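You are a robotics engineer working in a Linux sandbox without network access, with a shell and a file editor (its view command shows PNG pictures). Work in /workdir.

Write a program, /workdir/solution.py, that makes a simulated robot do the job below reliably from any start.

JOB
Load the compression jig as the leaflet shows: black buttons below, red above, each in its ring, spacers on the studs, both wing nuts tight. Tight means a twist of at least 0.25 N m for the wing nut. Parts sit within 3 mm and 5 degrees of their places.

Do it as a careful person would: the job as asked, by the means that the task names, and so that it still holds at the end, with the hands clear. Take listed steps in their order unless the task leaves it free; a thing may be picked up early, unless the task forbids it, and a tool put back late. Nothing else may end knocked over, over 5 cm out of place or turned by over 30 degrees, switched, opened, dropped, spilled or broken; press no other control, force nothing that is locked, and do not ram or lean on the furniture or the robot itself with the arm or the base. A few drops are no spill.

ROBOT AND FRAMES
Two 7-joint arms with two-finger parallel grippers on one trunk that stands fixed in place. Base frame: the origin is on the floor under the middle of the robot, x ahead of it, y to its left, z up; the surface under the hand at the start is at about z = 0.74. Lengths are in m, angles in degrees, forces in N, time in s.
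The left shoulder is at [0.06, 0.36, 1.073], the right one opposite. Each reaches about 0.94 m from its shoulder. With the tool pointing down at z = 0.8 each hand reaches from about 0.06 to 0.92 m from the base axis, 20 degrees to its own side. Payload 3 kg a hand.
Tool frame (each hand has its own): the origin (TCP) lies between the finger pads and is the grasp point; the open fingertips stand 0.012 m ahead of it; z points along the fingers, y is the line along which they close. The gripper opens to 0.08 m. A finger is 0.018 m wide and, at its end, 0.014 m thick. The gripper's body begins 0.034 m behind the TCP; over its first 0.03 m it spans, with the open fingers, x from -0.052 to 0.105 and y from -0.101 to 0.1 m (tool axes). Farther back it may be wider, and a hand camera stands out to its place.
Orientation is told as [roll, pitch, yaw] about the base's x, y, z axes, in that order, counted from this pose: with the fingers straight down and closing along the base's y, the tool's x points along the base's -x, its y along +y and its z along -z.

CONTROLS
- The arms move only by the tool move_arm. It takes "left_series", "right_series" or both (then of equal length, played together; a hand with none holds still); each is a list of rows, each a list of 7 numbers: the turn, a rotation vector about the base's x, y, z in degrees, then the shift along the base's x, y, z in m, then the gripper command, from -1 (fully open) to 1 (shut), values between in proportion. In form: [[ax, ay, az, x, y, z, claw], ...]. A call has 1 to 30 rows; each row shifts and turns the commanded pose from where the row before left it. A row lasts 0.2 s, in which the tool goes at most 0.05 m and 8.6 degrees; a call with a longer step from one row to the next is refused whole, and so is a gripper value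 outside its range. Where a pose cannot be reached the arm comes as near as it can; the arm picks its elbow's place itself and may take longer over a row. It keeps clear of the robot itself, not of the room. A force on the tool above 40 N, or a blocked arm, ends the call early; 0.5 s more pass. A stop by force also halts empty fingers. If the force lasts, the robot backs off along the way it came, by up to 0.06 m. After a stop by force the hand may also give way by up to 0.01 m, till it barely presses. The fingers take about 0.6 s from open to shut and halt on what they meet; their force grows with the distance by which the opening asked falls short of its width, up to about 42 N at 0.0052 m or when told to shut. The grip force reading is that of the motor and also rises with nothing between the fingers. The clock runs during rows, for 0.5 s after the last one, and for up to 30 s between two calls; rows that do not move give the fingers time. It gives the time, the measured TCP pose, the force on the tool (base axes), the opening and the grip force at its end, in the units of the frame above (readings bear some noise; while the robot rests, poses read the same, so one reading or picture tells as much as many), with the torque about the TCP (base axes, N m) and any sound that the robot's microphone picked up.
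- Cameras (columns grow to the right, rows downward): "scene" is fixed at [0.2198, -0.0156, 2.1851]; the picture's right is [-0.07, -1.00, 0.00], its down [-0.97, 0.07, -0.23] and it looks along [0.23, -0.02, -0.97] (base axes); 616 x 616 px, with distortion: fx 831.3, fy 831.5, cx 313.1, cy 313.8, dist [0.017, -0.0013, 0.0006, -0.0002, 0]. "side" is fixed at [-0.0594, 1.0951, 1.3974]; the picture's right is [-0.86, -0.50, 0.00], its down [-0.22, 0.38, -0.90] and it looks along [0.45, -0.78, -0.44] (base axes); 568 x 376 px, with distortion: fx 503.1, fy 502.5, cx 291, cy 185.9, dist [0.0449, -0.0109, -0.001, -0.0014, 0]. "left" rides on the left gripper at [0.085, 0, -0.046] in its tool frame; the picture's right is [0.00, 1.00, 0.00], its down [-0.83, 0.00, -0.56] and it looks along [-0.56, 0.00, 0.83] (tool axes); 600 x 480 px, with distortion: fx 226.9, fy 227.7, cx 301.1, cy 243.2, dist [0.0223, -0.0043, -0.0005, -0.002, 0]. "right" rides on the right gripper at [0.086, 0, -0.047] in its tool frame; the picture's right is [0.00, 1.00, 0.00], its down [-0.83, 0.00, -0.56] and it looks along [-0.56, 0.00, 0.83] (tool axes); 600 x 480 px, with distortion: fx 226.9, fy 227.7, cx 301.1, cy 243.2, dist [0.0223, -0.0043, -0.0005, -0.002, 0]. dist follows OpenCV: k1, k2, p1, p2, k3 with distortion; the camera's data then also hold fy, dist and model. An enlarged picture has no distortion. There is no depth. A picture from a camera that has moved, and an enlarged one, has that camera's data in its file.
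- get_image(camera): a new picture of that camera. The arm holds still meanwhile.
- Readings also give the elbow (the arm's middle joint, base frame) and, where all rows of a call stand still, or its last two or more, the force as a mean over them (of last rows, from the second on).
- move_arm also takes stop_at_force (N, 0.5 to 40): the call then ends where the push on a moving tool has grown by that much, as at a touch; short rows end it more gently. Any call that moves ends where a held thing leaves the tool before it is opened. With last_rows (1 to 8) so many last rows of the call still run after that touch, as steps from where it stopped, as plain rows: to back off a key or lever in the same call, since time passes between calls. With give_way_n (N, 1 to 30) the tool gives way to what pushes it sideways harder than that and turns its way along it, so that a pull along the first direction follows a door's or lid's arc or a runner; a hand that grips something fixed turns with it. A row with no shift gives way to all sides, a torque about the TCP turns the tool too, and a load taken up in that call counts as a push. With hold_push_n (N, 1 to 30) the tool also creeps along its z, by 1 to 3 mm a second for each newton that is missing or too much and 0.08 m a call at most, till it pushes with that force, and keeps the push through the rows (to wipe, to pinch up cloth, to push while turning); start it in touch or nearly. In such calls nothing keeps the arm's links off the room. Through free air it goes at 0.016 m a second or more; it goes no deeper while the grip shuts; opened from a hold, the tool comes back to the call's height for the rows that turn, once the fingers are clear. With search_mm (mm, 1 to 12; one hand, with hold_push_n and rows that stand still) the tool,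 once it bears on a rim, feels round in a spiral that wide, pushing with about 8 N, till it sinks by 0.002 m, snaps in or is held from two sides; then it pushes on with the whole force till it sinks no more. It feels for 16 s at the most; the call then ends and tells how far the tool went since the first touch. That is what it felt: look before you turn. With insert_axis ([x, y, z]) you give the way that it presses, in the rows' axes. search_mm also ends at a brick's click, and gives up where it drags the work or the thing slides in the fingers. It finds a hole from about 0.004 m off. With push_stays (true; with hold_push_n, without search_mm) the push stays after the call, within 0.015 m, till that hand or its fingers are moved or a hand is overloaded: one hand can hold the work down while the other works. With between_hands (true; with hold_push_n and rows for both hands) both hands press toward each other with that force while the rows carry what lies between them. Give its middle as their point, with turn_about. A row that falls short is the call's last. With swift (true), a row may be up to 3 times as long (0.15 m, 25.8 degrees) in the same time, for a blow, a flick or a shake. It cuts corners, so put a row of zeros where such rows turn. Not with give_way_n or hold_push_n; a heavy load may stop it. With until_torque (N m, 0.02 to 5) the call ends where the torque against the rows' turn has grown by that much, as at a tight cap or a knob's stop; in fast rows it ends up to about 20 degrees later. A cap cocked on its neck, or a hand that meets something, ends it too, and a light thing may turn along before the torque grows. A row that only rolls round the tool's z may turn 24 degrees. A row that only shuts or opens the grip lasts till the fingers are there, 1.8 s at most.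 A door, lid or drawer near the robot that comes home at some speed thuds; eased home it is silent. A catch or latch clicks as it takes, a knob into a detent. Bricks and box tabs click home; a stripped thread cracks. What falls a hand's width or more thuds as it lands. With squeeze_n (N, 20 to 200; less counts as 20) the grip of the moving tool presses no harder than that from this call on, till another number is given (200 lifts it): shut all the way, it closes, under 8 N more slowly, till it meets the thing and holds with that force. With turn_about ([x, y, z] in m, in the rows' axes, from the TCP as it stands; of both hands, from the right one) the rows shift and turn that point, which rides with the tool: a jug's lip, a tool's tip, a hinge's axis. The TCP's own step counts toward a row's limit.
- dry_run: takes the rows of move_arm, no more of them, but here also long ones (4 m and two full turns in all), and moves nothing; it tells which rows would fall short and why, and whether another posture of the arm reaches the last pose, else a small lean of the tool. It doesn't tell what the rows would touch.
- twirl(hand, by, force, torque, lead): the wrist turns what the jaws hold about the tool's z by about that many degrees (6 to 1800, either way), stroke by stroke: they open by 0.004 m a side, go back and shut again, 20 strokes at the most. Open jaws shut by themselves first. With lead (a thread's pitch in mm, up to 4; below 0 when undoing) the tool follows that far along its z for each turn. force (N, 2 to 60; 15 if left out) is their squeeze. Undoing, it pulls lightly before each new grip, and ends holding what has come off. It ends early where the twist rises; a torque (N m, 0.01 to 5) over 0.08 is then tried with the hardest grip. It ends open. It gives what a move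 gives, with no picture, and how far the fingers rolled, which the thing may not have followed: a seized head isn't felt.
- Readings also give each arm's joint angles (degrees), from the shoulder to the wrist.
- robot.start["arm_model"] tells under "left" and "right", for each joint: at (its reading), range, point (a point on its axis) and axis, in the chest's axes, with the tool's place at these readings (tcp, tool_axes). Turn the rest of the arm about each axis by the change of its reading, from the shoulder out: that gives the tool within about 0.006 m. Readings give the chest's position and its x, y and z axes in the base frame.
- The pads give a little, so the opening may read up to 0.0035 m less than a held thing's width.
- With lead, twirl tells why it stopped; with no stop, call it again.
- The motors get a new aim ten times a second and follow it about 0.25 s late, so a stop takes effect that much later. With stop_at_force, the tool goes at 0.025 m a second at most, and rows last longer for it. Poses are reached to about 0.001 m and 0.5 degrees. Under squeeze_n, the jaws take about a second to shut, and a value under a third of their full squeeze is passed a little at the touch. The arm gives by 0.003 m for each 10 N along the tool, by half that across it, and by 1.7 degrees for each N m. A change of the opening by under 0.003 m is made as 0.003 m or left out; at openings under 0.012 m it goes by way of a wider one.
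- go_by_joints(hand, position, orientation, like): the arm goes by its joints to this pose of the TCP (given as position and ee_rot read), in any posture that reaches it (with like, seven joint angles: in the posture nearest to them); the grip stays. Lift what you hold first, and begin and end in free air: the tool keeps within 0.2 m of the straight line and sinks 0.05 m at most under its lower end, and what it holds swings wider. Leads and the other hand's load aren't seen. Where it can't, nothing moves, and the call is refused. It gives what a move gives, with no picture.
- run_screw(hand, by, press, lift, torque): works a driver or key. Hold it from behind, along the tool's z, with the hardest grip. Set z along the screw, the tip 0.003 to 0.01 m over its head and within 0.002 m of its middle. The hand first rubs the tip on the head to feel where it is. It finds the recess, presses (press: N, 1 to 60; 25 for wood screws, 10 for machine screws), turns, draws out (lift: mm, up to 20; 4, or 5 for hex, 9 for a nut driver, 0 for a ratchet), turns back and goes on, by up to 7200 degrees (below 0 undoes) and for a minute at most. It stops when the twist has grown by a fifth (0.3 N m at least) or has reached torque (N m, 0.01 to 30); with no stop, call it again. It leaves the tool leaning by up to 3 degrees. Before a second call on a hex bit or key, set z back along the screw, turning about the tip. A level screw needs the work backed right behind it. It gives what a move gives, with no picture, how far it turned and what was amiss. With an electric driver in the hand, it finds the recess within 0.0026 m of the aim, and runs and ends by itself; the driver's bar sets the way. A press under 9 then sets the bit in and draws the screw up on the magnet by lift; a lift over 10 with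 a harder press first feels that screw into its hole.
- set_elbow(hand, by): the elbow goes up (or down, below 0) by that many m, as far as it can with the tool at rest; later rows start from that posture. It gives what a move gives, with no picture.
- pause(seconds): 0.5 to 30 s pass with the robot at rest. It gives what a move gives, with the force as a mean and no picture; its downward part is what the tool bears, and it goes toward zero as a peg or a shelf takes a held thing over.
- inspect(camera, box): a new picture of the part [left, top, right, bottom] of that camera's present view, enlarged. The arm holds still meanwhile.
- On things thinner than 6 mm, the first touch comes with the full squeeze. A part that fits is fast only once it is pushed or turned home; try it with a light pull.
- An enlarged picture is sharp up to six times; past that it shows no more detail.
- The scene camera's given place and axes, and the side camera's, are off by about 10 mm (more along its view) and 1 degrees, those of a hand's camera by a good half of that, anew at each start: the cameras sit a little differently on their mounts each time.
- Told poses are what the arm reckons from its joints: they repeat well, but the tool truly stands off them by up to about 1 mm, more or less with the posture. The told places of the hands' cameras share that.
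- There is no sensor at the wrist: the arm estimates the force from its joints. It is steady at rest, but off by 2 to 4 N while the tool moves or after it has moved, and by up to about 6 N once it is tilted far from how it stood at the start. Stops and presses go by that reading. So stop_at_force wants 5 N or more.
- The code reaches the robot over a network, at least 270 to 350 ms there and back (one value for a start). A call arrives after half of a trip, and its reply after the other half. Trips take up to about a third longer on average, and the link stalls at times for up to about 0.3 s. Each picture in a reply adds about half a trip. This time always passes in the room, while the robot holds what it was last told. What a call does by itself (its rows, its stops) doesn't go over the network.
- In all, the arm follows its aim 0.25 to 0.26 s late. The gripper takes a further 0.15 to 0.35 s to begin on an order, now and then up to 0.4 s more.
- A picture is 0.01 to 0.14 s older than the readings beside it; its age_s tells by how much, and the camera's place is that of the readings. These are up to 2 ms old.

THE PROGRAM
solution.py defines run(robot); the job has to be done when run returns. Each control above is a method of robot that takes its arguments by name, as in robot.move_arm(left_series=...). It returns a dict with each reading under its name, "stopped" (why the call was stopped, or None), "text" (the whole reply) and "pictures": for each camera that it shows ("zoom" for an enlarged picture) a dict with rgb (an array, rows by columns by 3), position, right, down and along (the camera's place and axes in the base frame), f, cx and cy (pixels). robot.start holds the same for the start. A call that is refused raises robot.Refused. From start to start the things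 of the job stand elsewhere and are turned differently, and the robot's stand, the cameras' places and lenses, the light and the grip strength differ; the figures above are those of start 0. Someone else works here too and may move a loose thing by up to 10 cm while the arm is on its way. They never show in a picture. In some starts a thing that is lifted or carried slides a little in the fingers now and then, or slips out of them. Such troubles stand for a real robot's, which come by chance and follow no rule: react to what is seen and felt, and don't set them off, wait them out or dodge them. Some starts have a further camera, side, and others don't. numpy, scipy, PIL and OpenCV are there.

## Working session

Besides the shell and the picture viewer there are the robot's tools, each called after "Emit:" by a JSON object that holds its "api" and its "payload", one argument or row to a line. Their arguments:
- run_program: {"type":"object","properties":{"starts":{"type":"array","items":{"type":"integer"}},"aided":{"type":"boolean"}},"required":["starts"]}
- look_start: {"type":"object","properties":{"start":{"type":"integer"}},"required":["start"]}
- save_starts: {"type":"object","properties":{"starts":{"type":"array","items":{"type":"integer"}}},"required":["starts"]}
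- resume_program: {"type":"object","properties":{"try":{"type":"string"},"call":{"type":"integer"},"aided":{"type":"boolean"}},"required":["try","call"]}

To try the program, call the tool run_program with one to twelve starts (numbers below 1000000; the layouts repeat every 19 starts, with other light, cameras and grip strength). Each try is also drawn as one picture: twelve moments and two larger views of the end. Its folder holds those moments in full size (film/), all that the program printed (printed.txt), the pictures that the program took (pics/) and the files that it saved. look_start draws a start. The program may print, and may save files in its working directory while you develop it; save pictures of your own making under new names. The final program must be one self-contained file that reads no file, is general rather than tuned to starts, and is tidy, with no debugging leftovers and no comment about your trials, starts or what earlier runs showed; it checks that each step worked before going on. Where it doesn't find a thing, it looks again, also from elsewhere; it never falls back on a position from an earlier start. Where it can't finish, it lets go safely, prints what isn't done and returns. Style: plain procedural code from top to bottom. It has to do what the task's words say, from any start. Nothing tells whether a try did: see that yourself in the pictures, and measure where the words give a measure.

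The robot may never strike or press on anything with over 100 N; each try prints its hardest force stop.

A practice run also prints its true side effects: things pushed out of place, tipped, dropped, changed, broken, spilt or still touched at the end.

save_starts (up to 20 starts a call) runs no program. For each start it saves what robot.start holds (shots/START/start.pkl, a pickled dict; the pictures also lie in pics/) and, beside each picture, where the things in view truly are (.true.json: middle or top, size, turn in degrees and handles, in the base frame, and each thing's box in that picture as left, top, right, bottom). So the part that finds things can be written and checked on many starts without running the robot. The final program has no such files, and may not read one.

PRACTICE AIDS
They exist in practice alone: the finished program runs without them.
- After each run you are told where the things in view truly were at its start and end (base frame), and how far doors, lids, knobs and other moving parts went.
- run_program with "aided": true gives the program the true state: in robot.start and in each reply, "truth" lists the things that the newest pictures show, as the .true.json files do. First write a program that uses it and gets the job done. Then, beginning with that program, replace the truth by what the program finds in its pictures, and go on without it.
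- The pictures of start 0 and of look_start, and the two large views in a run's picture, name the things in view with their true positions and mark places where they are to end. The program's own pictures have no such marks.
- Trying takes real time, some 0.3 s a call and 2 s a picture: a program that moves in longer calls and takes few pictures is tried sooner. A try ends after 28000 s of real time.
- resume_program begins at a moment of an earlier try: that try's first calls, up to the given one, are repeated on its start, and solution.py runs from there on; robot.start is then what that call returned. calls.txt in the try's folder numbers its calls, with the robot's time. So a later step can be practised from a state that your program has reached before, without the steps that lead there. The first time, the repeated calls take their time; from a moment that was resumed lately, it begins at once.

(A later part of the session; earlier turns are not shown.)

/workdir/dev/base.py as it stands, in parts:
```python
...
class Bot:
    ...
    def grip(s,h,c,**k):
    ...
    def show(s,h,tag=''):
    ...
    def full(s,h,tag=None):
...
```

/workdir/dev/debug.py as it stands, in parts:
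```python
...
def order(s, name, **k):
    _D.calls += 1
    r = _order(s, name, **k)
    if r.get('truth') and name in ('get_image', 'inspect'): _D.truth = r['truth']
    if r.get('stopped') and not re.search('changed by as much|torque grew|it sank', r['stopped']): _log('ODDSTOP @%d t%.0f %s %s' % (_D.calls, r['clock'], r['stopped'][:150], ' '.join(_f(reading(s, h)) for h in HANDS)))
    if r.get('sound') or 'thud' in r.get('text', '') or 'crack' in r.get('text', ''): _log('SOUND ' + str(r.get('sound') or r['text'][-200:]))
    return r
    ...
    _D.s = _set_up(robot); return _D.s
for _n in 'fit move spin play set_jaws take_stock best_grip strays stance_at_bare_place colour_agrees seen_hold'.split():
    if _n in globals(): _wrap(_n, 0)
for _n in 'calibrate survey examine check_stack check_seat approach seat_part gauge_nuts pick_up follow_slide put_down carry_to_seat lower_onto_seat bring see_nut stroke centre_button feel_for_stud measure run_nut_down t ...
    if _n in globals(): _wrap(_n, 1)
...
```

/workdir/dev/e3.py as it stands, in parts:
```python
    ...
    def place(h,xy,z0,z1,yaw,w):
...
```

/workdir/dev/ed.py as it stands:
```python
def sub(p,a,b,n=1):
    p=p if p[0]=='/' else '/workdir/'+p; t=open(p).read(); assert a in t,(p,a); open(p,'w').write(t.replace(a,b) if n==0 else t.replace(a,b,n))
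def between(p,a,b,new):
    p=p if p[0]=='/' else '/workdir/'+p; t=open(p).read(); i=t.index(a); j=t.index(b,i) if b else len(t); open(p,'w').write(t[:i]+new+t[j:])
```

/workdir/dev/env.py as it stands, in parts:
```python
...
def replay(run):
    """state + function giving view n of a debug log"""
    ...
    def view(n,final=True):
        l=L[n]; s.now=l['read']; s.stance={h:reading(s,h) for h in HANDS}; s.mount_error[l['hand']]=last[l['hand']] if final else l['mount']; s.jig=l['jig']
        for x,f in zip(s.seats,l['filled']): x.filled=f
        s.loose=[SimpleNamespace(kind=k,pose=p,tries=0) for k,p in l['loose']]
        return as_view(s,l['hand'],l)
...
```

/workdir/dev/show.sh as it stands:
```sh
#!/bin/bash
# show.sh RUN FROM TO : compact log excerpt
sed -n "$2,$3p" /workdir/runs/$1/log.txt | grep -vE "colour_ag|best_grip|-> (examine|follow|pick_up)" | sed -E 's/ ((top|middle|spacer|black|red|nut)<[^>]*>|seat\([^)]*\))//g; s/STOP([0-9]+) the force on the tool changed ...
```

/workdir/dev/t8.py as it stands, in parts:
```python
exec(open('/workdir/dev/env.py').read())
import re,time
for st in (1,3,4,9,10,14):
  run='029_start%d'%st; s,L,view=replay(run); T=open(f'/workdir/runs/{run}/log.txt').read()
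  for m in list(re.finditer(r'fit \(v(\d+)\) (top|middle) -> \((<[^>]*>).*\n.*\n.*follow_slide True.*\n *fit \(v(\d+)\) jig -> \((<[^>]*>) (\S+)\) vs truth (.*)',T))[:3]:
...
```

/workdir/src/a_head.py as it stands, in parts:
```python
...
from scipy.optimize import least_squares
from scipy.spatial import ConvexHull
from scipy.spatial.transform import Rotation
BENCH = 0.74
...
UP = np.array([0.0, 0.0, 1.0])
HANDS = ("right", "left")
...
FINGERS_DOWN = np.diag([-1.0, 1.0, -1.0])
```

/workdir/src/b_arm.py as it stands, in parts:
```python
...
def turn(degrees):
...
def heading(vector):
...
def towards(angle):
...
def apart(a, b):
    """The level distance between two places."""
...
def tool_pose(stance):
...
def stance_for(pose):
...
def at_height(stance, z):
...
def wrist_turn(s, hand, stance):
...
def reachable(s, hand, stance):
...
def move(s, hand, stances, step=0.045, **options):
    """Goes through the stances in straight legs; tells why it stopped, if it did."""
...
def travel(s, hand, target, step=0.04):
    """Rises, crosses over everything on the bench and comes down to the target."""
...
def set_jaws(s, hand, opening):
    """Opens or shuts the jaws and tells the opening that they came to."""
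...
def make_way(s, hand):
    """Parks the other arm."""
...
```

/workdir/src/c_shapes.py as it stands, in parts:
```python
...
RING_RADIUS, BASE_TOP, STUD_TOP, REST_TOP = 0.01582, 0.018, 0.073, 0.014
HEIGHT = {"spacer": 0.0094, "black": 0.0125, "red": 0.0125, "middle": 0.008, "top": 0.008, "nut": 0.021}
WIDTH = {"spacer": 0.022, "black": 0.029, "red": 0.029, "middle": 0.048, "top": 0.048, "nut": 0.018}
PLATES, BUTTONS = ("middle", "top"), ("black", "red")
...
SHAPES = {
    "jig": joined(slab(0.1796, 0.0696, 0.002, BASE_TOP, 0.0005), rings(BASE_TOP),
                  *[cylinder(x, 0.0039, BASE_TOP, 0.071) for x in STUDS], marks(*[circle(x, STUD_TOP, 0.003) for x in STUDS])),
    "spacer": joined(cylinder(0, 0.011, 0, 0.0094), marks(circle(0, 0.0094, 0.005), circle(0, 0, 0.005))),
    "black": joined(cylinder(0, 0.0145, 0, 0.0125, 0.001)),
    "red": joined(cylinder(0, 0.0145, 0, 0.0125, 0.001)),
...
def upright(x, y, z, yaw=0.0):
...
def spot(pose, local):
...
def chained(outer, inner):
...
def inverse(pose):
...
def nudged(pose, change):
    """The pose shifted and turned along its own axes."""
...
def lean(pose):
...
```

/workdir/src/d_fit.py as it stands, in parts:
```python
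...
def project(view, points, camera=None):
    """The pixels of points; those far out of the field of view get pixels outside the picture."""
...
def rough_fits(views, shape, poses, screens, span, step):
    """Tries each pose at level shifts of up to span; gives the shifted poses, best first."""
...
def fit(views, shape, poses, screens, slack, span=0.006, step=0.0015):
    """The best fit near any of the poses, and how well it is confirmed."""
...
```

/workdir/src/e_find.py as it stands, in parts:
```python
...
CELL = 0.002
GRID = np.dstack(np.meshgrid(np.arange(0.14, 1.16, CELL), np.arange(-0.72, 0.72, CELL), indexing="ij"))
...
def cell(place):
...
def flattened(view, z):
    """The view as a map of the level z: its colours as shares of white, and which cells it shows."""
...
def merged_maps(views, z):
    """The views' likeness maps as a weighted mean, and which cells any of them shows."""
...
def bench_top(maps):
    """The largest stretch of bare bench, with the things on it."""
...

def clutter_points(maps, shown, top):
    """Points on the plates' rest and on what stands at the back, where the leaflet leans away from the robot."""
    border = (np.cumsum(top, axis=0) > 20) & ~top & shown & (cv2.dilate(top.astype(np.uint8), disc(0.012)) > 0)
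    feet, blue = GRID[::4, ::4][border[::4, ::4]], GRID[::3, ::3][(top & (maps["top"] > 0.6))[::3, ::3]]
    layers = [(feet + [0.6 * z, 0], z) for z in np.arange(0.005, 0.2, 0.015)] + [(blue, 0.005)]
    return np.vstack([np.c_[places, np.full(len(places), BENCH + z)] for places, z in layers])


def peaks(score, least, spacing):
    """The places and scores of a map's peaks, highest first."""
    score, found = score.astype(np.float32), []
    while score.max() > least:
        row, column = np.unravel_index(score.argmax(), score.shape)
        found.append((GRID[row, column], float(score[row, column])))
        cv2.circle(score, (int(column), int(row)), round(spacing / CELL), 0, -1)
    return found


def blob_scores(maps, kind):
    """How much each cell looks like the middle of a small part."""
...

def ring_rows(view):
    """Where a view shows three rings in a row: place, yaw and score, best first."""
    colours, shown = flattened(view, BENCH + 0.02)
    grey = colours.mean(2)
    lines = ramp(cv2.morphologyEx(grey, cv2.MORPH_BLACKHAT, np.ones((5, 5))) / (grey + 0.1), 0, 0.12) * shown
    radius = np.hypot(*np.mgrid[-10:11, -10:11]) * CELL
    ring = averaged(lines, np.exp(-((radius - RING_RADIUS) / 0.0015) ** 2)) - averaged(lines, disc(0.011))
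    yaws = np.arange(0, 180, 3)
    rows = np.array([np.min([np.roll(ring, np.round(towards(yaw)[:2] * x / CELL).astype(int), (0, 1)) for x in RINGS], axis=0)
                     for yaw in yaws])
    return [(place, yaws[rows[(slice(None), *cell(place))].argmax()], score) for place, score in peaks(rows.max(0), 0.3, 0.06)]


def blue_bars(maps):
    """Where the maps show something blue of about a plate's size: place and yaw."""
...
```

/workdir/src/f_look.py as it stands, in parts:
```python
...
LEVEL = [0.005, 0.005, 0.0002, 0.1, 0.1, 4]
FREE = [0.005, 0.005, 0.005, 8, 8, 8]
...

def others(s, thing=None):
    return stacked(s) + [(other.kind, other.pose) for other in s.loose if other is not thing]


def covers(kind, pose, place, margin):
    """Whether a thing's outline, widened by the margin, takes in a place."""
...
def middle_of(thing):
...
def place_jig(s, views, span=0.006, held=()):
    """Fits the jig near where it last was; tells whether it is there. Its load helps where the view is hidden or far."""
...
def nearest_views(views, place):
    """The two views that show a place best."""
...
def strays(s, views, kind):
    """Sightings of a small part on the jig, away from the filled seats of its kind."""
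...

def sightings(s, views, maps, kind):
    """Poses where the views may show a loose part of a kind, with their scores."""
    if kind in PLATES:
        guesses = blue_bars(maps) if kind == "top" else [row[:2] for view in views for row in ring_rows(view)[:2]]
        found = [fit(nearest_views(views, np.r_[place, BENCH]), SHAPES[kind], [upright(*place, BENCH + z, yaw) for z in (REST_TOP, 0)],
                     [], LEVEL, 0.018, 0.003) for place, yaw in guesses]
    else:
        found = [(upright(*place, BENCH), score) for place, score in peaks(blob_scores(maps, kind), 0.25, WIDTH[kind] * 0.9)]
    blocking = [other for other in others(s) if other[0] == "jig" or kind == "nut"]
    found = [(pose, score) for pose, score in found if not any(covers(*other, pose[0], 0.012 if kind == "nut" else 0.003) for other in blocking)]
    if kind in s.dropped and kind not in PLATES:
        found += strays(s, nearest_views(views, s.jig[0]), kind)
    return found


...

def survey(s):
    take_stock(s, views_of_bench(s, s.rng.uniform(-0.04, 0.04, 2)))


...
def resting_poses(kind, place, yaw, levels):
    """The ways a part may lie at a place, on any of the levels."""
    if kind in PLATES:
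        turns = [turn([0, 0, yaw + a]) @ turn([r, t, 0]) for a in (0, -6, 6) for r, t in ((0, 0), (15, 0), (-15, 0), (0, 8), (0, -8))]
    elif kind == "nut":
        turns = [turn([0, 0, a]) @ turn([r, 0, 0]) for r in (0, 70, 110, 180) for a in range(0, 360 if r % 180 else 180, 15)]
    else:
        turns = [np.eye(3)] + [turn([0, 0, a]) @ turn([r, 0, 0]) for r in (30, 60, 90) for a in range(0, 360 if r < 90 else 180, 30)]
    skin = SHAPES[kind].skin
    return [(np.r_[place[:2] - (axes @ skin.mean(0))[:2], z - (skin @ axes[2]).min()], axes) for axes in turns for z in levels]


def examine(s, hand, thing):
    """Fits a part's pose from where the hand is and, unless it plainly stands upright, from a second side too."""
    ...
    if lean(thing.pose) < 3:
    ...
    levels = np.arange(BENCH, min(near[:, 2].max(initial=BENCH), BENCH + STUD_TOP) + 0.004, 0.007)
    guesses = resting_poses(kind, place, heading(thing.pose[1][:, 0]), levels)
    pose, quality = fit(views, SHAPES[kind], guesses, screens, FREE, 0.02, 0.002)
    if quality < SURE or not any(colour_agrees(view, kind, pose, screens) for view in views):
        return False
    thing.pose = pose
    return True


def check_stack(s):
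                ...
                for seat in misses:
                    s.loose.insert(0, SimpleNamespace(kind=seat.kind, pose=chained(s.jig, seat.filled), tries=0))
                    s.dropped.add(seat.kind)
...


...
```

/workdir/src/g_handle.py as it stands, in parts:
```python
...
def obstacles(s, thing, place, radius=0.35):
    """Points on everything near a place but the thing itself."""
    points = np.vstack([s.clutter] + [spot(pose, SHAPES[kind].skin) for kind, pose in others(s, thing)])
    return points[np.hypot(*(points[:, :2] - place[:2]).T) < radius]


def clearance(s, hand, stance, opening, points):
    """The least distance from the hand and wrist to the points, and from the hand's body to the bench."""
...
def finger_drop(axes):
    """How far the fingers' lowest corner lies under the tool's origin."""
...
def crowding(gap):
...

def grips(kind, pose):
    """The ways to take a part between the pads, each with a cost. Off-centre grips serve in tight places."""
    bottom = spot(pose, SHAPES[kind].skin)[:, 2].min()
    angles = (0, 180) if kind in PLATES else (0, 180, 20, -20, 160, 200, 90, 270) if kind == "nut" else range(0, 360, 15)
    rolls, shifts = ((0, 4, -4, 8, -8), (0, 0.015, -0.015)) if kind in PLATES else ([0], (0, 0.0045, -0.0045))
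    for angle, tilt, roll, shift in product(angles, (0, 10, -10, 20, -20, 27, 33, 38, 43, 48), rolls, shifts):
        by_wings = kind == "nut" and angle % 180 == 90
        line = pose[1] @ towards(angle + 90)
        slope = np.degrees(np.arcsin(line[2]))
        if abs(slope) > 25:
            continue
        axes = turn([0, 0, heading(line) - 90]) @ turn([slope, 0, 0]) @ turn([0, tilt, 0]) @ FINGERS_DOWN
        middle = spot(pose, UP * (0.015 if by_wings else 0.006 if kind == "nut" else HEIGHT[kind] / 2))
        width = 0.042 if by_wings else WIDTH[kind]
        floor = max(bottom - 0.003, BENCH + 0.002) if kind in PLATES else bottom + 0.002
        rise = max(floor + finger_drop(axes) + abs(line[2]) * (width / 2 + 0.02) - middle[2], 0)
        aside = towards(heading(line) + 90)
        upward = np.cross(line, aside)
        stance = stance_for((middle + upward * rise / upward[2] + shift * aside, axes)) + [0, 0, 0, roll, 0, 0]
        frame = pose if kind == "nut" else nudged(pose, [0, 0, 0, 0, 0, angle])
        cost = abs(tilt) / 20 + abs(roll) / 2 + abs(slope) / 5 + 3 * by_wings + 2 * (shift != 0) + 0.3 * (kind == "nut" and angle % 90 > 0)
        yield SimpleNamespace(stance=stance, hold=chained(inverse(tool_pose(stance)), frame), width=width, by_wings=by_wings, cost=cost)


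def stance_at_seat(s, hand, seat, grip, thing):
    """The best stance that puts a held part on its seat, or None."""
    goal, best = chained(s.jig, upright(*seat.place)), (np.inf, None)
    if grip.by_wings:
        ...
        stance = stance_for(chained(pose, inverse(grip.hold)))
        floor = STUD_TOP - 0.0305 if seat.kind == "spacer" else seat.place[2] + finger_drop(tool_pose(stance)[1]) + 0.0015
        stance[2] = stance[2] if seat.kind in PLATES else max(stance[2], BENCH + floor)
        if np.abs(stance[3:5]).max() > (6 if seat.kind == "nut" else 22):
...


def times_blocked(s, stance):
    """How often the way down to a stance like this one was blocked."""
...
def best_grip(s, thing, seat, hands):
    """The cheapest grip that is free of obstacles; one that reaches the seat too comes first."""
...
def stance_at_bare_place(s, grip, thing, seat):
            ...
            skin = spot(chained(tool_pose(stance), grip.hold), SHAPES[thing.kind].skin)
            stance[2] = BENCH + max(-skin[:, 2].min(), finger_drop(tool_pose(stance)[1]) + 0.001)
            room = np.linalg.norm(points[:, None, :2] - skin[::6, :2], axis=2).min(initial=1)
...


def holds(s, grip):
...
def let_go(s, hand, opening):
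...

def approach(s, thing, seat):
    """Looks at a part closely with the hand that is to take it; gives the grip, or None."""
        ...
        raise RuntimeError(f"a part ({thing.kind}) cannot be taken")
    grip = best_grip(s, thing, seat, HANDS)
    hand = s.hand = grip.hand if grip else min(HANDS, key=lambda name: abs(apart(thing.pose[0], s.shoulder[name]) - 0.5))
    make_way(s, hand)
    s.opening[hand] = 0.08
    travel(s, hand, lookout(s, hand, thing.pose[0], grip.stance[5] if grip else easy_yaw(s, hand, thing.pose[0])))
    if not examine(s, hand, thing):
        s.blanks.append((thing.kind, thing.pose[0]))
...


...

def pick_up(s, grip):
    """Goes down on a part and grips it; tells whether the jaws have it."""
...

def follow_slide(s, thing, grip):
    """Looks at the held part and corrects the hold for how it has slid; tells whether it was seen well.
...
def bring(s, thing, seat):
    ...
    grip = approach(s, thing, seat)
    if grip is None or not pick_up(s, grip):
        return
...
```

```bash
cd /workdir && dev/brief.sh 031_start2 1490 1530 170 | head -24; echo ------5; dev/brief.sh 031_start5 479 590 170 | grep -v "^fit (v[0-9]*) .* 0\.[89]"; echo ----30;  dev/brief.sh 031_start30 1170 1330 150 | grep -v "^fit (v[0-9]*) .* 0\.[89]" | head -40
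```

```text
move r [503.7 -176 758.4|-2.4 -20 88.7] -> None off -0.4 -0.1 0.1|0.1 at [504.1 -175.9 758.3|-2.3 -20.1 88.8] w54 F[-0.5, -0.5, 0.6] M0.19
set_jaws  right 0 -> 0105 at [503.9 -175.9 758.5|-2.3 -20.1 88.8] w10.5 F[-0.9, -0.8, 0.4] M0.11
bring   @576
fit (v176 v177) nut -> (<509.7 -150.8 750.6|105.4 3 30.3> 0.596) T [-1.3  0.3 -1.2] tilt 90 yaw 26.0
-> approach grip(r hold <-11.2 0 11.5|-94.6 0 -90>)
move r [517.4 -163.2 757.6|3.2 -20 119.2] -> None off 0.3 0.2 -0.1|0.2 at [517.1 -163.4 757.7|3.4 -19.8 119.0] w54 F[-0.6, 0.6, 1.1] M0.12
ODDSTOP @583 t1243 stopped in row 1 (right hand): the force on the tool passed its limit at 40 N (the readings are from after the stop); the commanded pose is now the me 
set_jaws  right 0 -> 0275 at [517.7 -163.8 761.5|2.7 -19.7 119.4] w27.5 F[-0.3, 0.7, 0.5] M0.18
bring   @585
fit (v178 v179) nut -> (<512.4 -146.8 751|107.5 1.7 30.7> 0.624) T [-0.6 -0.4 -1.2] tilt 90 yaw 28.0
-> approach grip(r hold <-11.5 0 10.4|-92.5 0 -90>)
move r [519.9 -159 756.8|1.8 -20 120.1] -> None off -0.1 0.1 0|0.4 at [520 -159.1 756.8|1.4 -20.2 120.3] w53.6 F[-1.2, 1.2, -0.4] M0.21
set_jaws  right 0 -> 0149 at [522.8 -159.5 761.4|0.9 -19.6 120.3] w14.9 F[-0.1, -0.1, 9.9] M0.16
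------5
INJECT spacer @171 [571.8 -14.2 854.6|-0.1 0 -81.3]
move l [571.9 -53.9 855|0 0 -85.0] -> injected off 0.1 -39.7 0.4|3.7 at [571.8 -14.2 854.6|-0.1 0 -81.3] w0 F[-2.0, -1.3, -1.3] M0.06
strays  (v65 v62) spacer -> ((<570 50 778.5|0 0 0> 0.743) (<570 48 758|0 0 0> 0.606))
stock top(783 211) red(658 -228) red(738 -200) red(730 14) spacer(784 346) spacer(570 50) nut(848 -130) nut(482 -160)
bring   @187
fit (v66) spacer -> (<570.4 49.9 778.5|0 0 0> 0.792) T [-1.6 -0.1  0.2] tilt 0 yaw 91.0
-> approach grip(l hold <0 0 14|180 0 180>)
move l [570.4 49.9 792.5|0 0 -75.0] -> None off 0.2 0 0.1|0.2 at [570.2 49.9 792.4|-0.1 -0.2 -74.8] w33.7 F[-1.3, 0.4, -0.4] M0.01
set_jaws  left 0 -> 0208 at [570.4 50 792.5|-0.1 0.1 -75.1] w20.8 F[-1.9, 1.0, -0.6] M06
stance_at_bare_place  grip(l hold <0 0 14|180 0 180>) -> [460 20 754|0 0 -85.4]
move l [460 20 754|0 0 -85.4] -> STOP off 0 -0.1 0.3|0.1 at [460 20.1 753.7|-0.1 0.1 -85.3] w20.6 F[-1.3, 0.3, -1.0] M08
-> put_down True
check_stack   @196
bring   @198
fit (v68) spacer -> (<458.4 19.8 740|0 0 -85.4> 0.75) T [-1.6 -0.2 -0.3] tilt 0 yaw 80.0
-> approach grip(l hold <0 0 14|180 0 180>)
move l [458.4 19.8 754|0 0 -10.4] -> None off -0.1 -0.1 0.5|0.1 at [458.5 19.9 753.5|0 0 -10.3] w33.6 F[-0.6, -1.0, 0.3] M0.05
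set_jaws  left 0 -> 0211 at [458.4 19.9 753.5|0 0 -10.3] w21.1 F[-0.8, -0.8, 0.5] M0.05
fit (v69) spacer -> (<571 -54 842.3|0 0 -84.9> 0.701) T [-1.  1.  1.] tilt 0 yaw 6.0
fit (v69) spacer -> (<570.7 -54 842|0 3.6 -84.9> 0.771) T [-1.2  0.7  0.7] tilt 0 yaw 6.0
stance_at_bare_place  grip(l hold <0 -0.8 12.7|180 0 180>) -> [580 -160 753|0 0 -110.0]
move l [580 -160 753|0 0 -110.0] -> None off -0.3 0.1 -0.7|0.3 at [580.3 -160.1 753.7|-0.1 -0.1 -110.3] w21.1 F[-0.8, 0, 1.9] M0.14
ODDSTOP @209 t421 stopped in row 2 (left hand): the force on the tool passed its limit at 40 N (the readings are from after the stop); the commanded pose is now the mea [
-> put_down True
bring   @210
-> approach grip(r hold <0 0 14|180 0 180>)
move r [579.7 -161 754|0 0 84.9] -> None off 0.2 0.1 0.2|0.2 at [579.5 -161.1 753.8|-0.2 0.2 85.0] w34.1 F[-0.7, -2.0, -2.2] M0.17
set_jaws  right 0 -> 0206 at [579.5 -161.1 753.8|-0.2 0.2 85.0] w20.6 F[-0.6, -2.0, -2.2] M0.17
-> carry_to_seat [573.4 -54.1 792.2|0 0 80.1]
----30
INJECT nut @420 [578.3 -142 855.3|0.1 0.2 162.7]
move r [578 -142.3 855|0 0 162.5] -> injected off -0.3 -0.3 -0.3|0.2 at [578.3 -142 855.3|0.1 0.2 162.7] w0 F[-0.5, -0.6, 0.2] M05
strays  (v135 v136) nut -> ((<576 -144 799|0 0 0> 0.558))
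stock nut(644 -180)
check_stack   @435
bring   @438
fit (v141) nut -> (<646.7 -180.6 740|0 0 132.3> 0.416) T [4.7 0.4 0.5] tilt 180 yaw -32.0
fit (v141 v142) nut -> (<641.3 -180.8 761|179.2 0.1 148.4> 0.881) T [-0.6  0.3  0.5] tilt 180 yaw -32.0
-> approach grip(r hold <-1.5 0 -4|0 -20.1 180>)
move r [641.4 -180.8 756.7|-0.9 -20 148.7] -> None off 0.2 0.1 0.3|0.3 at [641.2 -180.9 756.4|-0.8 -20.3 148.8] w29.7 F[-1.8, -0.1, 0.9] M-0.22
set_jaws  right 0 -> 0172 at [641.4 -181.1 756.5|-0.8 -19.9 148.7] w17.2 F[-1.1, 1.0, 0.2] M0.02
stance_at_bare_place  grip(r hold <-1.5 0 -4|0 -20.1 180>) -> [680 -100 765.4|0 40 87.7]
SOUND 66]
right joints allow a turn about the tool's z of: [220.0, -160.0]
chest position: [0001, 0001, 1.073]
chest axes: [[1.0, 0, 0001], [0.0, 1.0, 0002], [0001, 0002, 1.0]]
heard: thud
INJECT nut @447 [670.3 -120.5 855.3|-0.3 25.1 102.9]
move r [680 -100 777.4|0 40 87.7] -> injected off 9.7 20.5 -77.9|15.2 at [670.3 -120.5 855.3|-0.3 25.1 102.9] w0 F[-1.4, -1.5, 0.2] M05
-> put_down False
strays  (v145 v144) nut -> ((<576 -144 799|0 0 0> 0.49))
stock nut(586 120)
check_stack   @462
bring   @465
fit (v150) nut -> (<585.4 119.5 740|0 0 14.2> 0.452) T [ 78.4 375.5 -65.5] tilt 0 yaw -89.0
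fit (v150 v151) nut -> (<591.4 132.1 752.4|111.2 -2.7 29> 0.341) T [ 89.3 379.6 -67.4] tilt 0 yaw -89.0
strays  (v154 v153) nut -> ((<576 -144 799|0 0 0> 0.516))
stock nut(576 -144)
bring   @482
fit (v158) nut -> (<584.1 -148.7 799|0 0 155.3> 0.33) T [ 77.1 107.3  -6.5] tilt 0 yaw -89.0
fit (v158 v159) nut -> (<581.7 -135.3 799.5|107.9 0.3 -74.9> 0.408) T [ 65.1 118.1 -19.7] tilt 0 yaw -89.0
strays  (v162 v161) nut -> ((<576 -144 799|0 0 0> 0.474))
stock nut(1128 690)
bring   @500
move l [826.1 596.7 855|0 0 2.2] -> the arm fell short off 12.1 37.5 -15.6|1.1 at [814 559.2 870.6|0 1.1 2.0] w79.9 F[0.1, 1.4, -0.6] M0.1
fit (v166) nut -> (<1139.3 705.2 740|0 0 38.3> 0.705) T [317.3 924.2   1.5] tilt 90 yaw -59.0
bring   @502
move l [823 604.1 855|0 0 2.7] -> the arm fell short off 9 43.6 -15.6|1.1 at [814 560.5 870.6|0 1.1 2.1] w79.9 F[-0.8, 0.8, 0] M0.05
fit (v167) nut -> (<1151.5 708.9 740|0 0 171> 0.602) T [329.5 927.9   1.5] tilt 90 yaw -59.0
move l [823 604.1 855|0 0 -20.6] -> the arm fell short off 9.3 42.1 -14.5|21.6 at [813.7 562 869.5|0 1.1 1.0] w79.9 F[-0.7, 0.4, 0.4] M0.09
```

```bash
cd /workdir && sed -n 540,563p runs/031_start5/log.txt | cut -c1-330 | sed -E 's/^ +//' | grep -v colour_ag; cat > dev/t9.py <<'EOF'
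exec(open('/workdir/dev/env.py').read())
s,L,view=replay('031_start30')
out=[]
for first in (144,152,160):
    vs=[view(n) for n in range(first,first+6)]
    maps,shown=merged_maps(vs,BENCH+.008); sc=blob_scores(maps,'nut')
    print([(p.round(3).tolist(),round(q,2)) for p,q in peaks(sc,.12,.016)[:6]], sc[cell(np.array([.823,-.204]))])
    for v in nearest_views(vs,np.array([.823,-.204,.75])):
        c=project(v,np.array([.823,-.204,.75])).astype(int); im=v.rgb[max(c[1]-40,0):c[1]+40,max(c[0]-40,0):c[0]+40].astype('u1')
        out.append(cv2.resize(im,(240,240),interpolation=cv2.INTER_CUBIC))
cv2.imwrite('/tmp/a.png',np.hstack(out)[...,::-1])
EOF
python3 dev/t9.py
```

```text
-> approach grip(left [458.4 19.8 754.0|0.0 0.0 -10.4] hold <-0.0 0.0 14.0|180.0 0.0 180.0>)
pick_up  grip(left [458.4 19.8 754.0|0.0 0.0 -10.4] hold <-0.0 0.0 14.0|180.0 0.0 180.0>)  @200
move l [458.4 19.8 779.0|0.0 0.0 -10.4] -> None off 0.2 -0.8 0.2|0.1
move l [458.4 19.8 754.0|0.0 0.0 -10.4] stop_at_force=10-> None off -0.1 -0.1 0.5|0.1 at [458.5 19.9 753.5|0.0 0.0 -10.3] w33.6 F[-0.6, -1.0, 0.3] M0.05
set_jaws  left 0 -> 0.0211 at [458.4 19.9 753.5|0.0 0.0 -10.3] w21.1 F[-0.8, -0.8, 0.5] M0.05
-> pick_up True
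seat_part  spacer<458.4 19.8 740.0|0.0 -0.0 -85.4> seat(spacer -66 None) grip(left [458.4 19.8 754.0|0.0 0.0 -10.4] hold <-0.0 0.0 14.0|180.0 0.0 180.0>)  @203
carry_to_seat  spacer<458.4 19.8 740.0|0.0 -0.0 -85.4> seat(spacer -66 None) grip(left [458.4 19.8 754.0|0.0 0.0 -10.4] hold <-0.0 0.0 14.0|180.0 0.0 180.0>)  @203
move l [571.8 -54.0 855.0|0.0 0.0 -84.9] -> None off 0.0 -0.4 -0.2|0.2
follow_slide  spacer<458.4 19.8 740.0|0.0 -0.0 -85.4> grip(left [458.4 19.8 754.0|0.0 0.0 -10.4] hold <-0.0 0.0 14.0|180.0 0.0 180.0>)  @204
fit (v69) spacer -> (<571.0 -54.0 842.3|-0.0 0.0 -84.9> 0.701) vs truth [-1.  1.  1.] tilt 0 yaw 6.0
fit (v69) spacer -> (<570.7 -54.0 842.0|-0.0 3.6 -84.9> 0.771) vs truth [-1.2  0.7  0.7] tilt 0 yaw 6.0
-> follow_slide True hold <0.0 -0.8 12.7|-180.0 -0.0 180.0> TRUE [-1.1  0.1  9. ] tilt 0
fit (v70) jig -> (<565.8 12.2 740.0|0.0 -0.0 95.1> 0.807) vs truth [-1.2  0.2  0.5] tilt 0 yaw -85.0
-> carry_to_seat None
-> seat_part False
put_down  spacer<458.4 19.8 740.0|0.0 -0.0 -85.4> seat(spacer -66 None) grip(left [458.4 19.8 754.0|0.0 0.0 -10.4] hold <0.0 -0.8 12.7|-180.0 -0.0 180.0>)  @206
stance_at_bare_place  grip(left [458.4 19.8 754.0|0.0 0.0 -10.4] hold <0.0 -0.8 12.7|-180.0 -0.0 180.0>) spacer<458.4 19.8 740.0|0.0 -0.0 -85.4> seat(spacer -66 None) -> [580.0 -160.0 753.0|0.0 0.0 -110.0]
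move l [580.0 -160.0 765.0|0.0 0.0 -110.0] -> None off 0.2 0.0 -0.1|0.2
move l [580.0 -160.0 753.0|0.0 0.0 -110.0] stop_at_force=8-> None off -0.3 0.1 -0.7|0.3 at [580.3 -160.1 753.7|-0.1 -0.1 -110.3] w21.1 F[-0.8, 0.0, 1.9] M0.14
ODDSTOP @209 t421 stopped in row 2 (left hand): the force on the tool passed its limit at 40 N (the readings are from after the stop); the commanded pose is now the mea [450.0 -600.4 1050.0|-0.3 0.1 13.6] [580.1 -160.1 752.5|0.0 -0.1 -110.3]
set_jaws  left 0.042 -> 0.0421 at [580.1 -160.1 752.5|0.0 -0.1 -110.3] w42.1 F[-1.2, 0.8, 1.2] M0.12
move l [580.0 -160.0 793.0|-0.0 -0.0 -110.1] step=0.03-> None off 0.1 -0.3 0.5|0.2
-> put_down True
[([1.12, -0.17], 0.69), ([1.158, -0.228], 0.67), ([1.126, 0.694], 0.55), ([0.822, -0.216], 0.54), ([1.126, 0.528], 0.52), ([1.124, 0.512], 0.49)] 0.45163518
[([1.13, 0.692], 0.55), ([1.13, 0.512], 0.53), ([0.868, 0.208], 0.5), ([0.938, -0.48], 0.48), ([1.13, 0.53], 0.47), ([0.82, -0.206], 0.45)] 0.4310029
[([1.128, 0.69], 0.53), ([0.822, -0.216], 0.51), ([1.128, 0.528], 0.47), ([0.938, -0.48], 0.46), ([1.126, 0.674], 0.45), ([1.126, 0.512], 0.44)] 0.4516381
```

View /tmp/a.png

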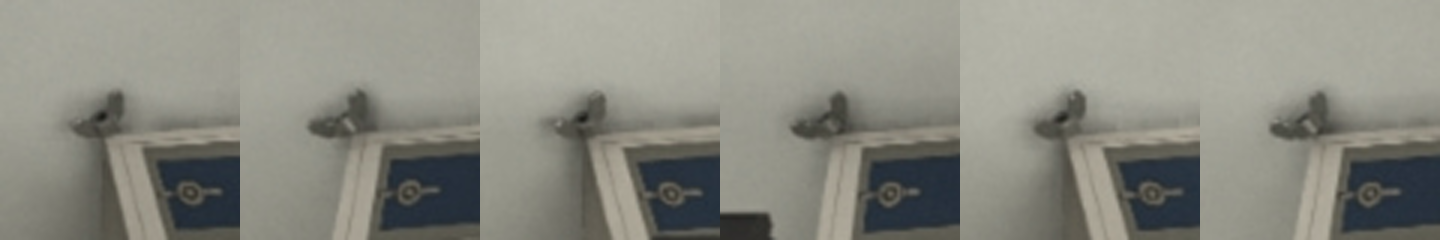

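```bash
cd /workdir && cat > /tmp/e1.py <<'EOF'
import sys; sys.path.insert(0,'/workdir/dev')
from ed import *
A,E,F,G,I=['/workdir/src/%s.py'%n for n in ('a_head','e_find','f_look','g_handle','i_run')]
sub(A,'from scipy.spatial import ConvexHull','from scipy.spatial import ConvexHull, cKDTree')
between(E,'def clutter_points(','def peaks(','''def depth_inside(region):
    return cv2.distanceTransform(region.astype(np.uint8), cv2.DIST_L2, 5) * CELL


def clutter_points(maps, shown, top, parts):
    """Points on the plates' rest and on what stands at the back, where the leaflet leans away from the robot.
    What lies close to the given points of parts is left out."""
    border = (np.cumsum(top, axis=0) > 20) & ~top & shown & (depth_inside(~top) < 0.012)
    feet, blue = (places[cKDTree(parts[:, :2]).query(places)[0] > 0.014]
                  for places in (GRID[::4, ::4][border[::4, ::4]], GRID[::3, ::3][(top & (maps["top"] > 0.6))[::3, ::3]]))
    layers = [(feet + [0.6 * z, 0], z) for z in np.arange(0.005, 0.2, 0.015)] + [(blue, 0.005)]
    return np.vstack([np.c_[places, np.full(len(places), BENCH + z)] for places, z in layers])


''')
sub(E,'''def ring_rows(view):
    """Where a view shows three rings in a row: place, yaw and score, best first."""
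    colours, shown = flattened(view, BENCH + 0.02)''','''def ring_rows(view, height=0.02):
    """Where a view shows three rings in a row: place, yaw and score, best first."""
    colours, shown = flattened(view, BENCH + height)''')
between(F,'def sightings(','def survey(','''def plate_sightings(s, views, maps, kind):
    """Level poses where the views may show a plate. One that was dropped may lie higher, also on the jig."""
    guesses = blue_bars(maps) if kind == "top" else [row[:2] for view in views for row in ring_rows(view)[:2]]
    heights = [REST_TOP, 0]
    if kind in s.dropped:
        near = nearest_views(views, s.jig[0])
        heights += [0.03, 0.045, 0.06, STUD_TOP]
        guesses.append((s.jig[0][:2], heading(s.jig[1][:, 0])))
        for z in (0.045, 0.07):
            guesses += blue_bars(merged_maps(near, BENCH + z)[0]) if kind == "top" else [row[:2] for view in near for row in ring_rows(view, z)[:2]]
    return [fit(nearest_views(views, np.r_[place, BENCH]), SHAPES[kind], [upright(*place, BENCH + z, yaw) for z in heights], [],
                FREE if kind in s.dropped else LEVEL, 0.018, 0.003) for place, yaw in guesses]


def sightings(s, views, maps, kind):
    """Poses where the views may show a loose part of a kind, with their scores."""
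    if kind in PLATES:
        found, blocking = plate_sightings(s, views, maps, kind), [("jig", s.jig)] * (kind not in s.dropped)
    else:
        found = [(upright(*place, BENCH), score) for place, score in peaks(blob_scores(maps, kind), 0.25, WIDTH[kind] * 0.9)]
        blocking = [other for other in others(s) if other[0] == "jig" or kind == "nut"]
    found = [(pose, score) for pose, score in found if min(apart(pose[0], s.shoulder[hand]) for hand in HANDS) < 0.95
             and not any(covers(*other, pose[0], 0.012 if kind == "nut" else 0.003) for other in blocking)]
    if kind in s.dropped and kind not in PLATES:
        found += strays(s, nearest_views(views, s.jig[0]), kind)
    return found


def take_stock(s, views):
    """Lists the loose parts, the clutter and the bare places that the views show."""
    if not place_jig(s, nearest_views(views, s.jig[0]), 0.024):
        place_jig(s, nearest_views(views, s.jig[0]), 0.12)
    maps, shown = merged_maps(views, BENCH + 0.008)
    top = bench_top(maps)
    s.inland, s.bare, beyond = depth_inside(top), depth_inside(top & (maps["bench"] > 0.6)), depth_inside(~top)
    s.loose = []
    for kind in (*PLATES, *BUTTONS, "spacer", "nut"):
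        wanted = sum(seat.kind == kind and not seat.filled for seat in s.seats)
        found = sightings(s, views, maps, kind) if wanted else []
        doubt = [np.interp(beyond[cell(pose[0])], (0, 0.002, 0.012, 0.035), (0, 0.1, 0.1, 0.4))
                 + 0.3 * sum(k == kind and apart(p, pose[0]) < 0.012 for k, p in s.blanks) for pose, _ in found]
        for rank in np.argsort([less - score for less, (_, score) in zip(doubt, found)]):
            pose, score = found[rank]
            listed = any(other.kind == kind and covers(kind, other.pose, pose[0], 0.012 if kind == "nut" else 0.003) for other in s.loose)
            if wanted and score - doubt[rank] > 0.15 and not listed:
                s.loose.append(loose_part(kind, pose))
                wanted -= 1
    s.clutter = clutter_points(maps, shown, top, skins_of(others(s)))


''')
sub(F,'''def others(s, thing=None):''','''def skins_of(things):
    return np.vstack([spot(pose, SHAPES[kind].skin) for kind, pose in things])


def loose_part(kind, pose):
    return SimpleNamespace(kind=kind, pose=pose, tries=0, misses=0)


def others(s, thing=None):''')
sub(F,'s.loose.insert(0, SimpleNamespace(kind=seat.kind, pose=chained(s.jig, seat.filled), tries=0))','s.loose.insert(0, loose_part(seat.kind, chained(s.jig, seat.filled)))')
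between(F,'    if kind in PLATES:\n        turns =','    else:\n        turns = [np.eye','''    if kind in PLATES:
        turns = [turn([0, 0, yaw + a]) @ turn([0, t, 0]) @ turn([r, 0, 0])
                 for a, t, r in product((0, -6, 6), (0, 10, -10, 20, -20), (0, 15, -15, 30, -30, 50, -50))]
    elif kind == "nut":
        turns = [turn([0, 0, a]) @ turn([r, 0, 0]) @ turn([0, 0, spin])
                 for r, spin in ((0, 0), (180, 0), (122, 0), (90, 20), (90, -20), (45, 0)) for a in range(0, 360 if r % 180 else 180, 15)]
''')
sub(F,'''    guesses = resting_poses(kind, place, heading(thing.pose[1][:, 0]), levels)
    pose, quality = fit(views, SHAPES[kind], guesses, screens, FREE, 0.02, 0.002)
''','''    guesses = resting_poses(kind, place, heading(thing.pose[1][:, 0]), levels)
    rough = rough_fits(views, SHAPES[kind], guesses, screens, 0.02, 0.004 if kind in PLATES else 0.002)[:4]
    changes = list(product([0], [0], (0, -0.003, 0.003), (0, -7, 7), (0, -4, 4), (0, -3, 3)))
    pose, quality = fit(views, SHAPES[kind], [nudged(pose, change) for pose in rough for change in changes], screens, FREE, 0.004, 0.001)
''')
sub(G,'''np.vstack([s.clutter] + [spot(pose, SHAPES[kind].skin) for kind, pose in others(s, thing)])''','''np.vstack([s.clutter, skins_of(others(s, thing))])''')
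between(G,'def grips(','def stance_at_seat(','''def grips(kind, pose):
    """The ways to take a part between the pads, each with a cost. Off-centre grips serve in tight places;
    a nut that lies on its side is taken by the tips of its wings, with the fingers at the bench."""
    bottom = spot(pose, SHAPES[kind].skin)[:, 2].min()
    angles = (0, 180) if kind in PLATES else (0, 180, 20, -20, 160, 200, 90, 270) if kind == "nut" else range(0, 360, 15)
    rolls, shifts = ((0, 4, -4, 8, -8), (0, 0.015, -0.015, 0.03, -0.03)) if kind in PLATES else ([0], (0, 0.0045, -0.0045))
    for angle, tilt, roll, shift in product(angles, (0, 10, -10, 20, -20, 27, 33, 38, 43, 48), rolls, shifts):
        by_wings = kind == "nut" and angle % 180 == 90
        line = pose[1] @ towards(angle + 90)
        slope = np.degrees(np.arcsin(line[2]))
        axes = turn([0, 0, heading(line) - 90]) @ turn([0 if by_wings else slope + roll, 0, 0]) @ turn([0, tilt, 0]) @ FINGERS_DOWN
        middle = spot(pose, UP * (0.014 if by_wings else 0.006 if kind == "nut" else HEIGHT[kind] / 2))
        middle = middle + shift * (pose[1][:, 0] if kind in PLATES else towards(heading(line) + 90))
        width = 0.041 if by_wings else WIDTH[kind]
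        floor = (BENCH if kind in PLATES else bottom) + 0.002 + abs(axes[2, 1]) * (width / 2 + 0.02)
        rise = max(floor + finger_drop(axes) - middle[2], finger_drop(axes) - 0.007 if kind in PLATES else 0)
        if abs(slope) > 27 or rise > finger_drop(axes) + 0.0005:
            continue
        upward = np.cross(axes[:, 1], towards(heading(line) + 90))
        stance = stance_for((middle + upward * rise / upward[2], axes))
        frame = pose if kind == "nut" else nudged(pose, [0, 0, 0, 0, 0, angle])
        cost = (abs(tilt) / 20 + abs(roll) / 2 + abs(slope) / 5 + 3 * by_wings + 2 * (shift != 0) + 50 * max(abs(shift) - 0.015, 0)
                + 0.3 * (kind == "nut" and angle % 90 > 0))
        yield SimpleNamespace(stance=stance, hold=chained(inverse(tool_pose(stance)), frame), width=width, by_wings=by_wings, cost=cost)


''')
sub(G,'''        floor = STUD_TOP - 0.0305 if seat.kind == "spacer" else seat.place[2] + finger_drop(tool_pose(stance)[1]) + 0.0015
''','''        floor = max(seat.place[2] + finger_drop(tool_pose(stance)[1]) + 0.0015, STUD_TOP - 0.0305 if seat.kind == "spacer" else 0)
''')
sub(G,'finger_drop(tool_pose(stance)[1]) + 0.001)','finger_drop(tool_pose(stance)[1]) + 0.0025)')
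sub(G,'''    grip = best_grip(s, thing, seat, HANDS)
    s.hand = grip.hand if grip else hand
    return grip if s.hand == hand else None
''','''    grip = best_grip(s, thing, seat, HANDS)
    if grip is None or thing.misses >= 3:
        return drag_free(s, thing)
    s.hand = grip.hand
    return grip if s.hand == hand else None
''')
sub(G,'''def approach(s, thing, seat):''','''def way_out(s, thing):
    """The level shift that takes a part farthest from its neighbours and keeps it on the bench and within reach."""
    skin, points = spot(thing.pose, SHAPES[thing.kind].skin), obstacles(s, thing, thing.pose[0])
    beside = cKDTree(np.vstack([points[points[:, 2] > skin[:, 2].min() + 0.002, :2], [0, 0]]))

    def merit(shift):
        end = middle_of(thing) + shift
        room = [min(beside.query(skin[:, :2] + share * shift[:2])[0].min(), 0.03) for share in (0.2, 0.4, 0.7, 1)]
        reach = min(abs(apart(end, s.shoulder[hand]) - 0.55) for hand in HANDS)
        return sum(room) + 2 * min(s.inland[cell(end)], 0.06) - max(reach - 0.2, 0) + s.rng.uniform(0, 0.002 * thing.tries)

    return max(((0.06 if thing.kind in PLATES else 0.04) * towards(angle) for angle in range(0, 360, 15)), key=merit)


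def drag_free(s, thing):
    """Presses the shut fingers on a part that no grip gets hold of and drags it to where it has more room."""
    skin, points = spot(thing.pose, SHAPES[thing.kind].skin), obstacles(s, thing, thing.pose[0])
    shift, best = np.r_[way_out(s, thing), 0, 0, 0], (np.inf, None, None)
    offsets = [thing.pose[1] @ [x, 0, 0] for x in (0, -0.04, 0.04)] if thing.kind in PLATES else [np.zeros(3)]
    for hand, offset, ahead, tilt, yaw in product(HANDS, offsets, (0, 0.1, 0.2), (0, 20, 35), range(0, 360, 20)):
        touch = middle_of(thing) + offset + ahead * shift[:3]
        touch[2] = skin[np.argsort(np.hypot(*(skin - touch)[:, :2].T))[:12], 2].max()
        axes = tool_pose(np.r_[touch, 0, tilt, yaw])[1]
        stance = np.r_[touch - axes @ [-0.009 * (tilt > 0), 0, 0.012], 0, tilt, yaw]
        cost = tilt / 20 + 30 * np.linalg.norm(offset) + 4 * ahead + abs(wrist_turn(s, hand, stance)) / 200 + 5 * times_blocked(s, stance)
        if cost < best[0] and all(reachable(s, hand, other) for other in (stance, stance + shift, at_height(stance, stance[2] + 0.02))):
            gap = min(clearance(s, hand, stance + share * shift, 0.0, points) for share in (0, 0.5, 1))
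            if gap > 0.001 and cost + crowding(gap) < best[0]:
                best = cost + crowding(gap), hand, stance
    _, hand, stance = best
    if hand:
        make_way(s, hand)
        s.hand, s.opening[hand], thing.misses = hand, 0.0, 0
        s.blocked.append(stance)
        if not travel(s, hand, at_height(stance, stance[2] + 0.02)):
            move(s, hand, [at_height(stance, stance[2] + 0.004)], stop_at_force=8)
            move(s, hand, [at_height(stance, stance[2] - 0.012)], step=0.0015, stop_at_force=7)
            move(s, hand, [s.stance[hand] + shift], step=0.004, hold_push_n=12 if thing.kind in PLATES else 6)
        let_go(s, hand, 0.0)
        s.dropped.add(thing.kind)
        s.checked = False
        tries = thing.tries
        survey(s)


def approach(s, thing, seat):''')
between(G,'def pick_up(','def follow_slide(','''def level_plate(s, grip):
    """Turns a held plate level about its highest edge, so that it comes off a stud without binding."""
    pose = chained(tool_pose(s.stance[grip.hand]), grip.hold)
    level = upright(*pose[0][:2], spot(pose, SHAPES["top"].skin)[:, 2].max() - HEIGHT["top"], heading(pose[1][:, 0]))
    move(s, grip.hand, [stance_for(chained(level, inverse(grip.hold)))], step=0.004, stop_at_force=20)


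def pick_up(s, thing, grip):
    """Goes down on a part and grips it; tells whether the jaws have it."""
    hand = grip.hand
    s.opening[hand] = grip.width + 0.012
    if travel(s, hand, at_height(grip.stance, grip.stance[2] + 0.025)) or move(s, hand, [grip.stance], stop_at_force=10):
        s.blocked.append(grip.stance)
    else:
        if grip.by_wings:
            move(s, hand, [at_height(grip.stance, grip.stance[2] - 0.005)], step=0.0006, stop_at_force=7)
            move(s, hand, [at_height(s.stance[hand], s.stance[hand][2] + 0.0006)])
        set_jaws(s, hand, 0.0)
        if holds(s, grip):
            s.grip = grip
            if thing.kind in PLATES and lean(thing.pose) > 2.5:
                level_plate(s, grip)
            return True
    thing.misses += 1
    let_go(s, hand, grip.width + 0.014)
    return False


''')
sub(G,'not pick_up(s, grip)','not pick_up(s, thing, grip)')
sub(G,'        tries = thing.tries\n','')
EOF
python3 /tmp/e1.py; sed -i 's/SimpleNamespace(kind=k,pose=p,tries=0)/loose_part(k,p)/' dev/env.py; grep -n "tries=0" dev/*.py | cut -c1-120
sed -i "s/stance_at_bare_place colour_agrees seen_hold/stance_at_bare_place colour_agrees way_out/; s/search_jig find_lost/drag_free level_plate/; s/_log('SOUND ' + str(r.get('sound') or r\['text'\]\[-200:\]))/_log('SOUND ' + str(re.findall('heard: (.*)', r['text'])))/" dev/debug.py
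cat > dev/t9.py <<'EOF'
exec(open('/workdir/dev/env.py').read())
import time,re
# offline: re-run take_stock + second-stage examine on logged views
def tr(L,n,name): return [(np.round(np.array(t['centre'])*1e3).tolist(),t['tilt'],t['yaw']) for t in L[n]['truth'] if t['name'].startswith(name)]
def F(p): return np.r_[spot(p,[0,0,.004])*1e3,Rotation.from_matrix(p[1]).as_euler('xyz',degrees=True)].round(1).tolist()
for run,kind in (('031_start0','top'),('031_start17','middle'),('031_start27','middle'),('031_start23','middle'),('031_start23','top'),('031_start5','top'),('031_start2','middle'),('031_start30','middle'),('031_start30','top')):
    T=open(f'/workdir/runs/{run}/log.txt').read()
    i=T.index('ODDSTOP' if run=='031_start0' else 'INJECT '+kind); first=int(re.search(r'take_stock  \(v(\d+)',T[i:])[1])
    s,L,view=replay(run); vs=[view(n) for n in range(first,first+6)]; s.dropped={kind}
    t0=time.process_time(); take_stock(s,vs)
    th=[t for t in s.loose if t.kind==kind]
    print(run,kind,first,[F(t.pose) for t in th],'truth',[x for n in range(first,first+6) for x in tr(L,n,kind)][-1:],'%.0fs'%(time.process_time()-t0))
    if th:
        seat=next(x for x in s.seats if x.kind==kind); g=best_grip(s,th[0],seat,HANDS)
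        print('    grip',g and g.stance.round(3).tolist(),'way',way_out(s,th[0]).round(3))
EOF
python3 dev/t9.py
```

```text
dev/exp3.py:7:    thing = SimpleNamespace(kind="spacer", pose=upright(0.69, 0.097, BENCH), tries=0)
dev/mkresume.py:21:    s.loose = [SimpleNamespace(kind=k, pose=pose(p), tries=0) for k, p in _saved['loose']]
dev/resume.py:13:    s.loose = [SimpleNamespace(kind=k, pose=pose(p), tries=0) for k, p in _saved['loose']]
031_start0 top 87 [[569.1, 0.5, 802.8, 1.7, 8.3, 90.3]] truth [([569.0, 1.0, 804.0], 10, -90.0)] 3s
    grip [0.569, 0.001, 0.808, 1.713, 0.0, 90.002] way [-0.06  0.    0.  ]
031_start17 middle 49 [[649.2, -11.6, 741.1, 0.9, 0.6, 156.5]] truth [([650.0, -11.0, 744.0], 0, -24.0)] 6s
    grip None way [0.03  0.052 0.   ]
031_start27 middle 63 [[618.0, 26.1, 747.6, 3.7, 0.7, 120.4]] truth [([620.0, 27.0, 744.0], 0, -60.0)] 5s
    grip [0.602, 0.052, 0.757, -4.278, 0.0, 120.31] way [-0.058 -0.016  0.   ]
031_start23 middle 60 [[441.2, 135.7, 743.8, -0.0, -0.2, 85.8]] truth [([444.0, 135.0, 744.0], 0, -94.0)] 6s
    grip [0.441, 0.136, 0.754, -0.041, 0.0, 85.768] way [-0.06  0.    0.  ]
031_start23 top 107 [[452.9, 79.8, 744.2, -0.5, -0.1, 78.7]] truth [([456.0, 79.0, 744.0], 0, -101.0)] 3s
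    grip [0.459, 0.109, 0.756, -0.502, 10.0, 78.62] way [-0.058  0.016  0.   ]
031_start5 top 100 [[613.4, 88.3, 753.2, 12.9, -1.5, 95.2]] truth [([615.0, 89.0, 753.0], 24, -85.0)] 2s
    grip [0.613, 0.118, 0.764, 12.881, 0.0, 95.56] way [ 0.058 -0.016  0.   ]
031_start2 middle 58 [[603.3, 116.5, 743.3, -0.1, 0.8, 174.6]] truth [([605.0, 116.0, 744.0], 180, -5.0)] 6s
    grip [0.603, 0.116, 0.754, 0.128, -0.0, -5.396] way [-0.06  0.    0.  ]
031_start30 middle 48 [[623.7, 88.8, 758.0, -0.8, 0.2, 109.3]] truth [([625.0, 89.0, 758.0], 0, -71.0)] 6s
    grip [0.624, 0.089, 0.763, 0.802, 0.0, -70.694] way [-0.03   0.052  0.   ]
031_start30 top 100 [[612.6, 2.9, 753.7, -0.1, -6.7, 87.2]] truth [([614.0, 3.0, 755.0], 7, -93.0)] 3s
    grip [0.613, 0.003, 0.759, -0.051, 0.0, 87.172] way [-0.058  0.016  0.   ]
```

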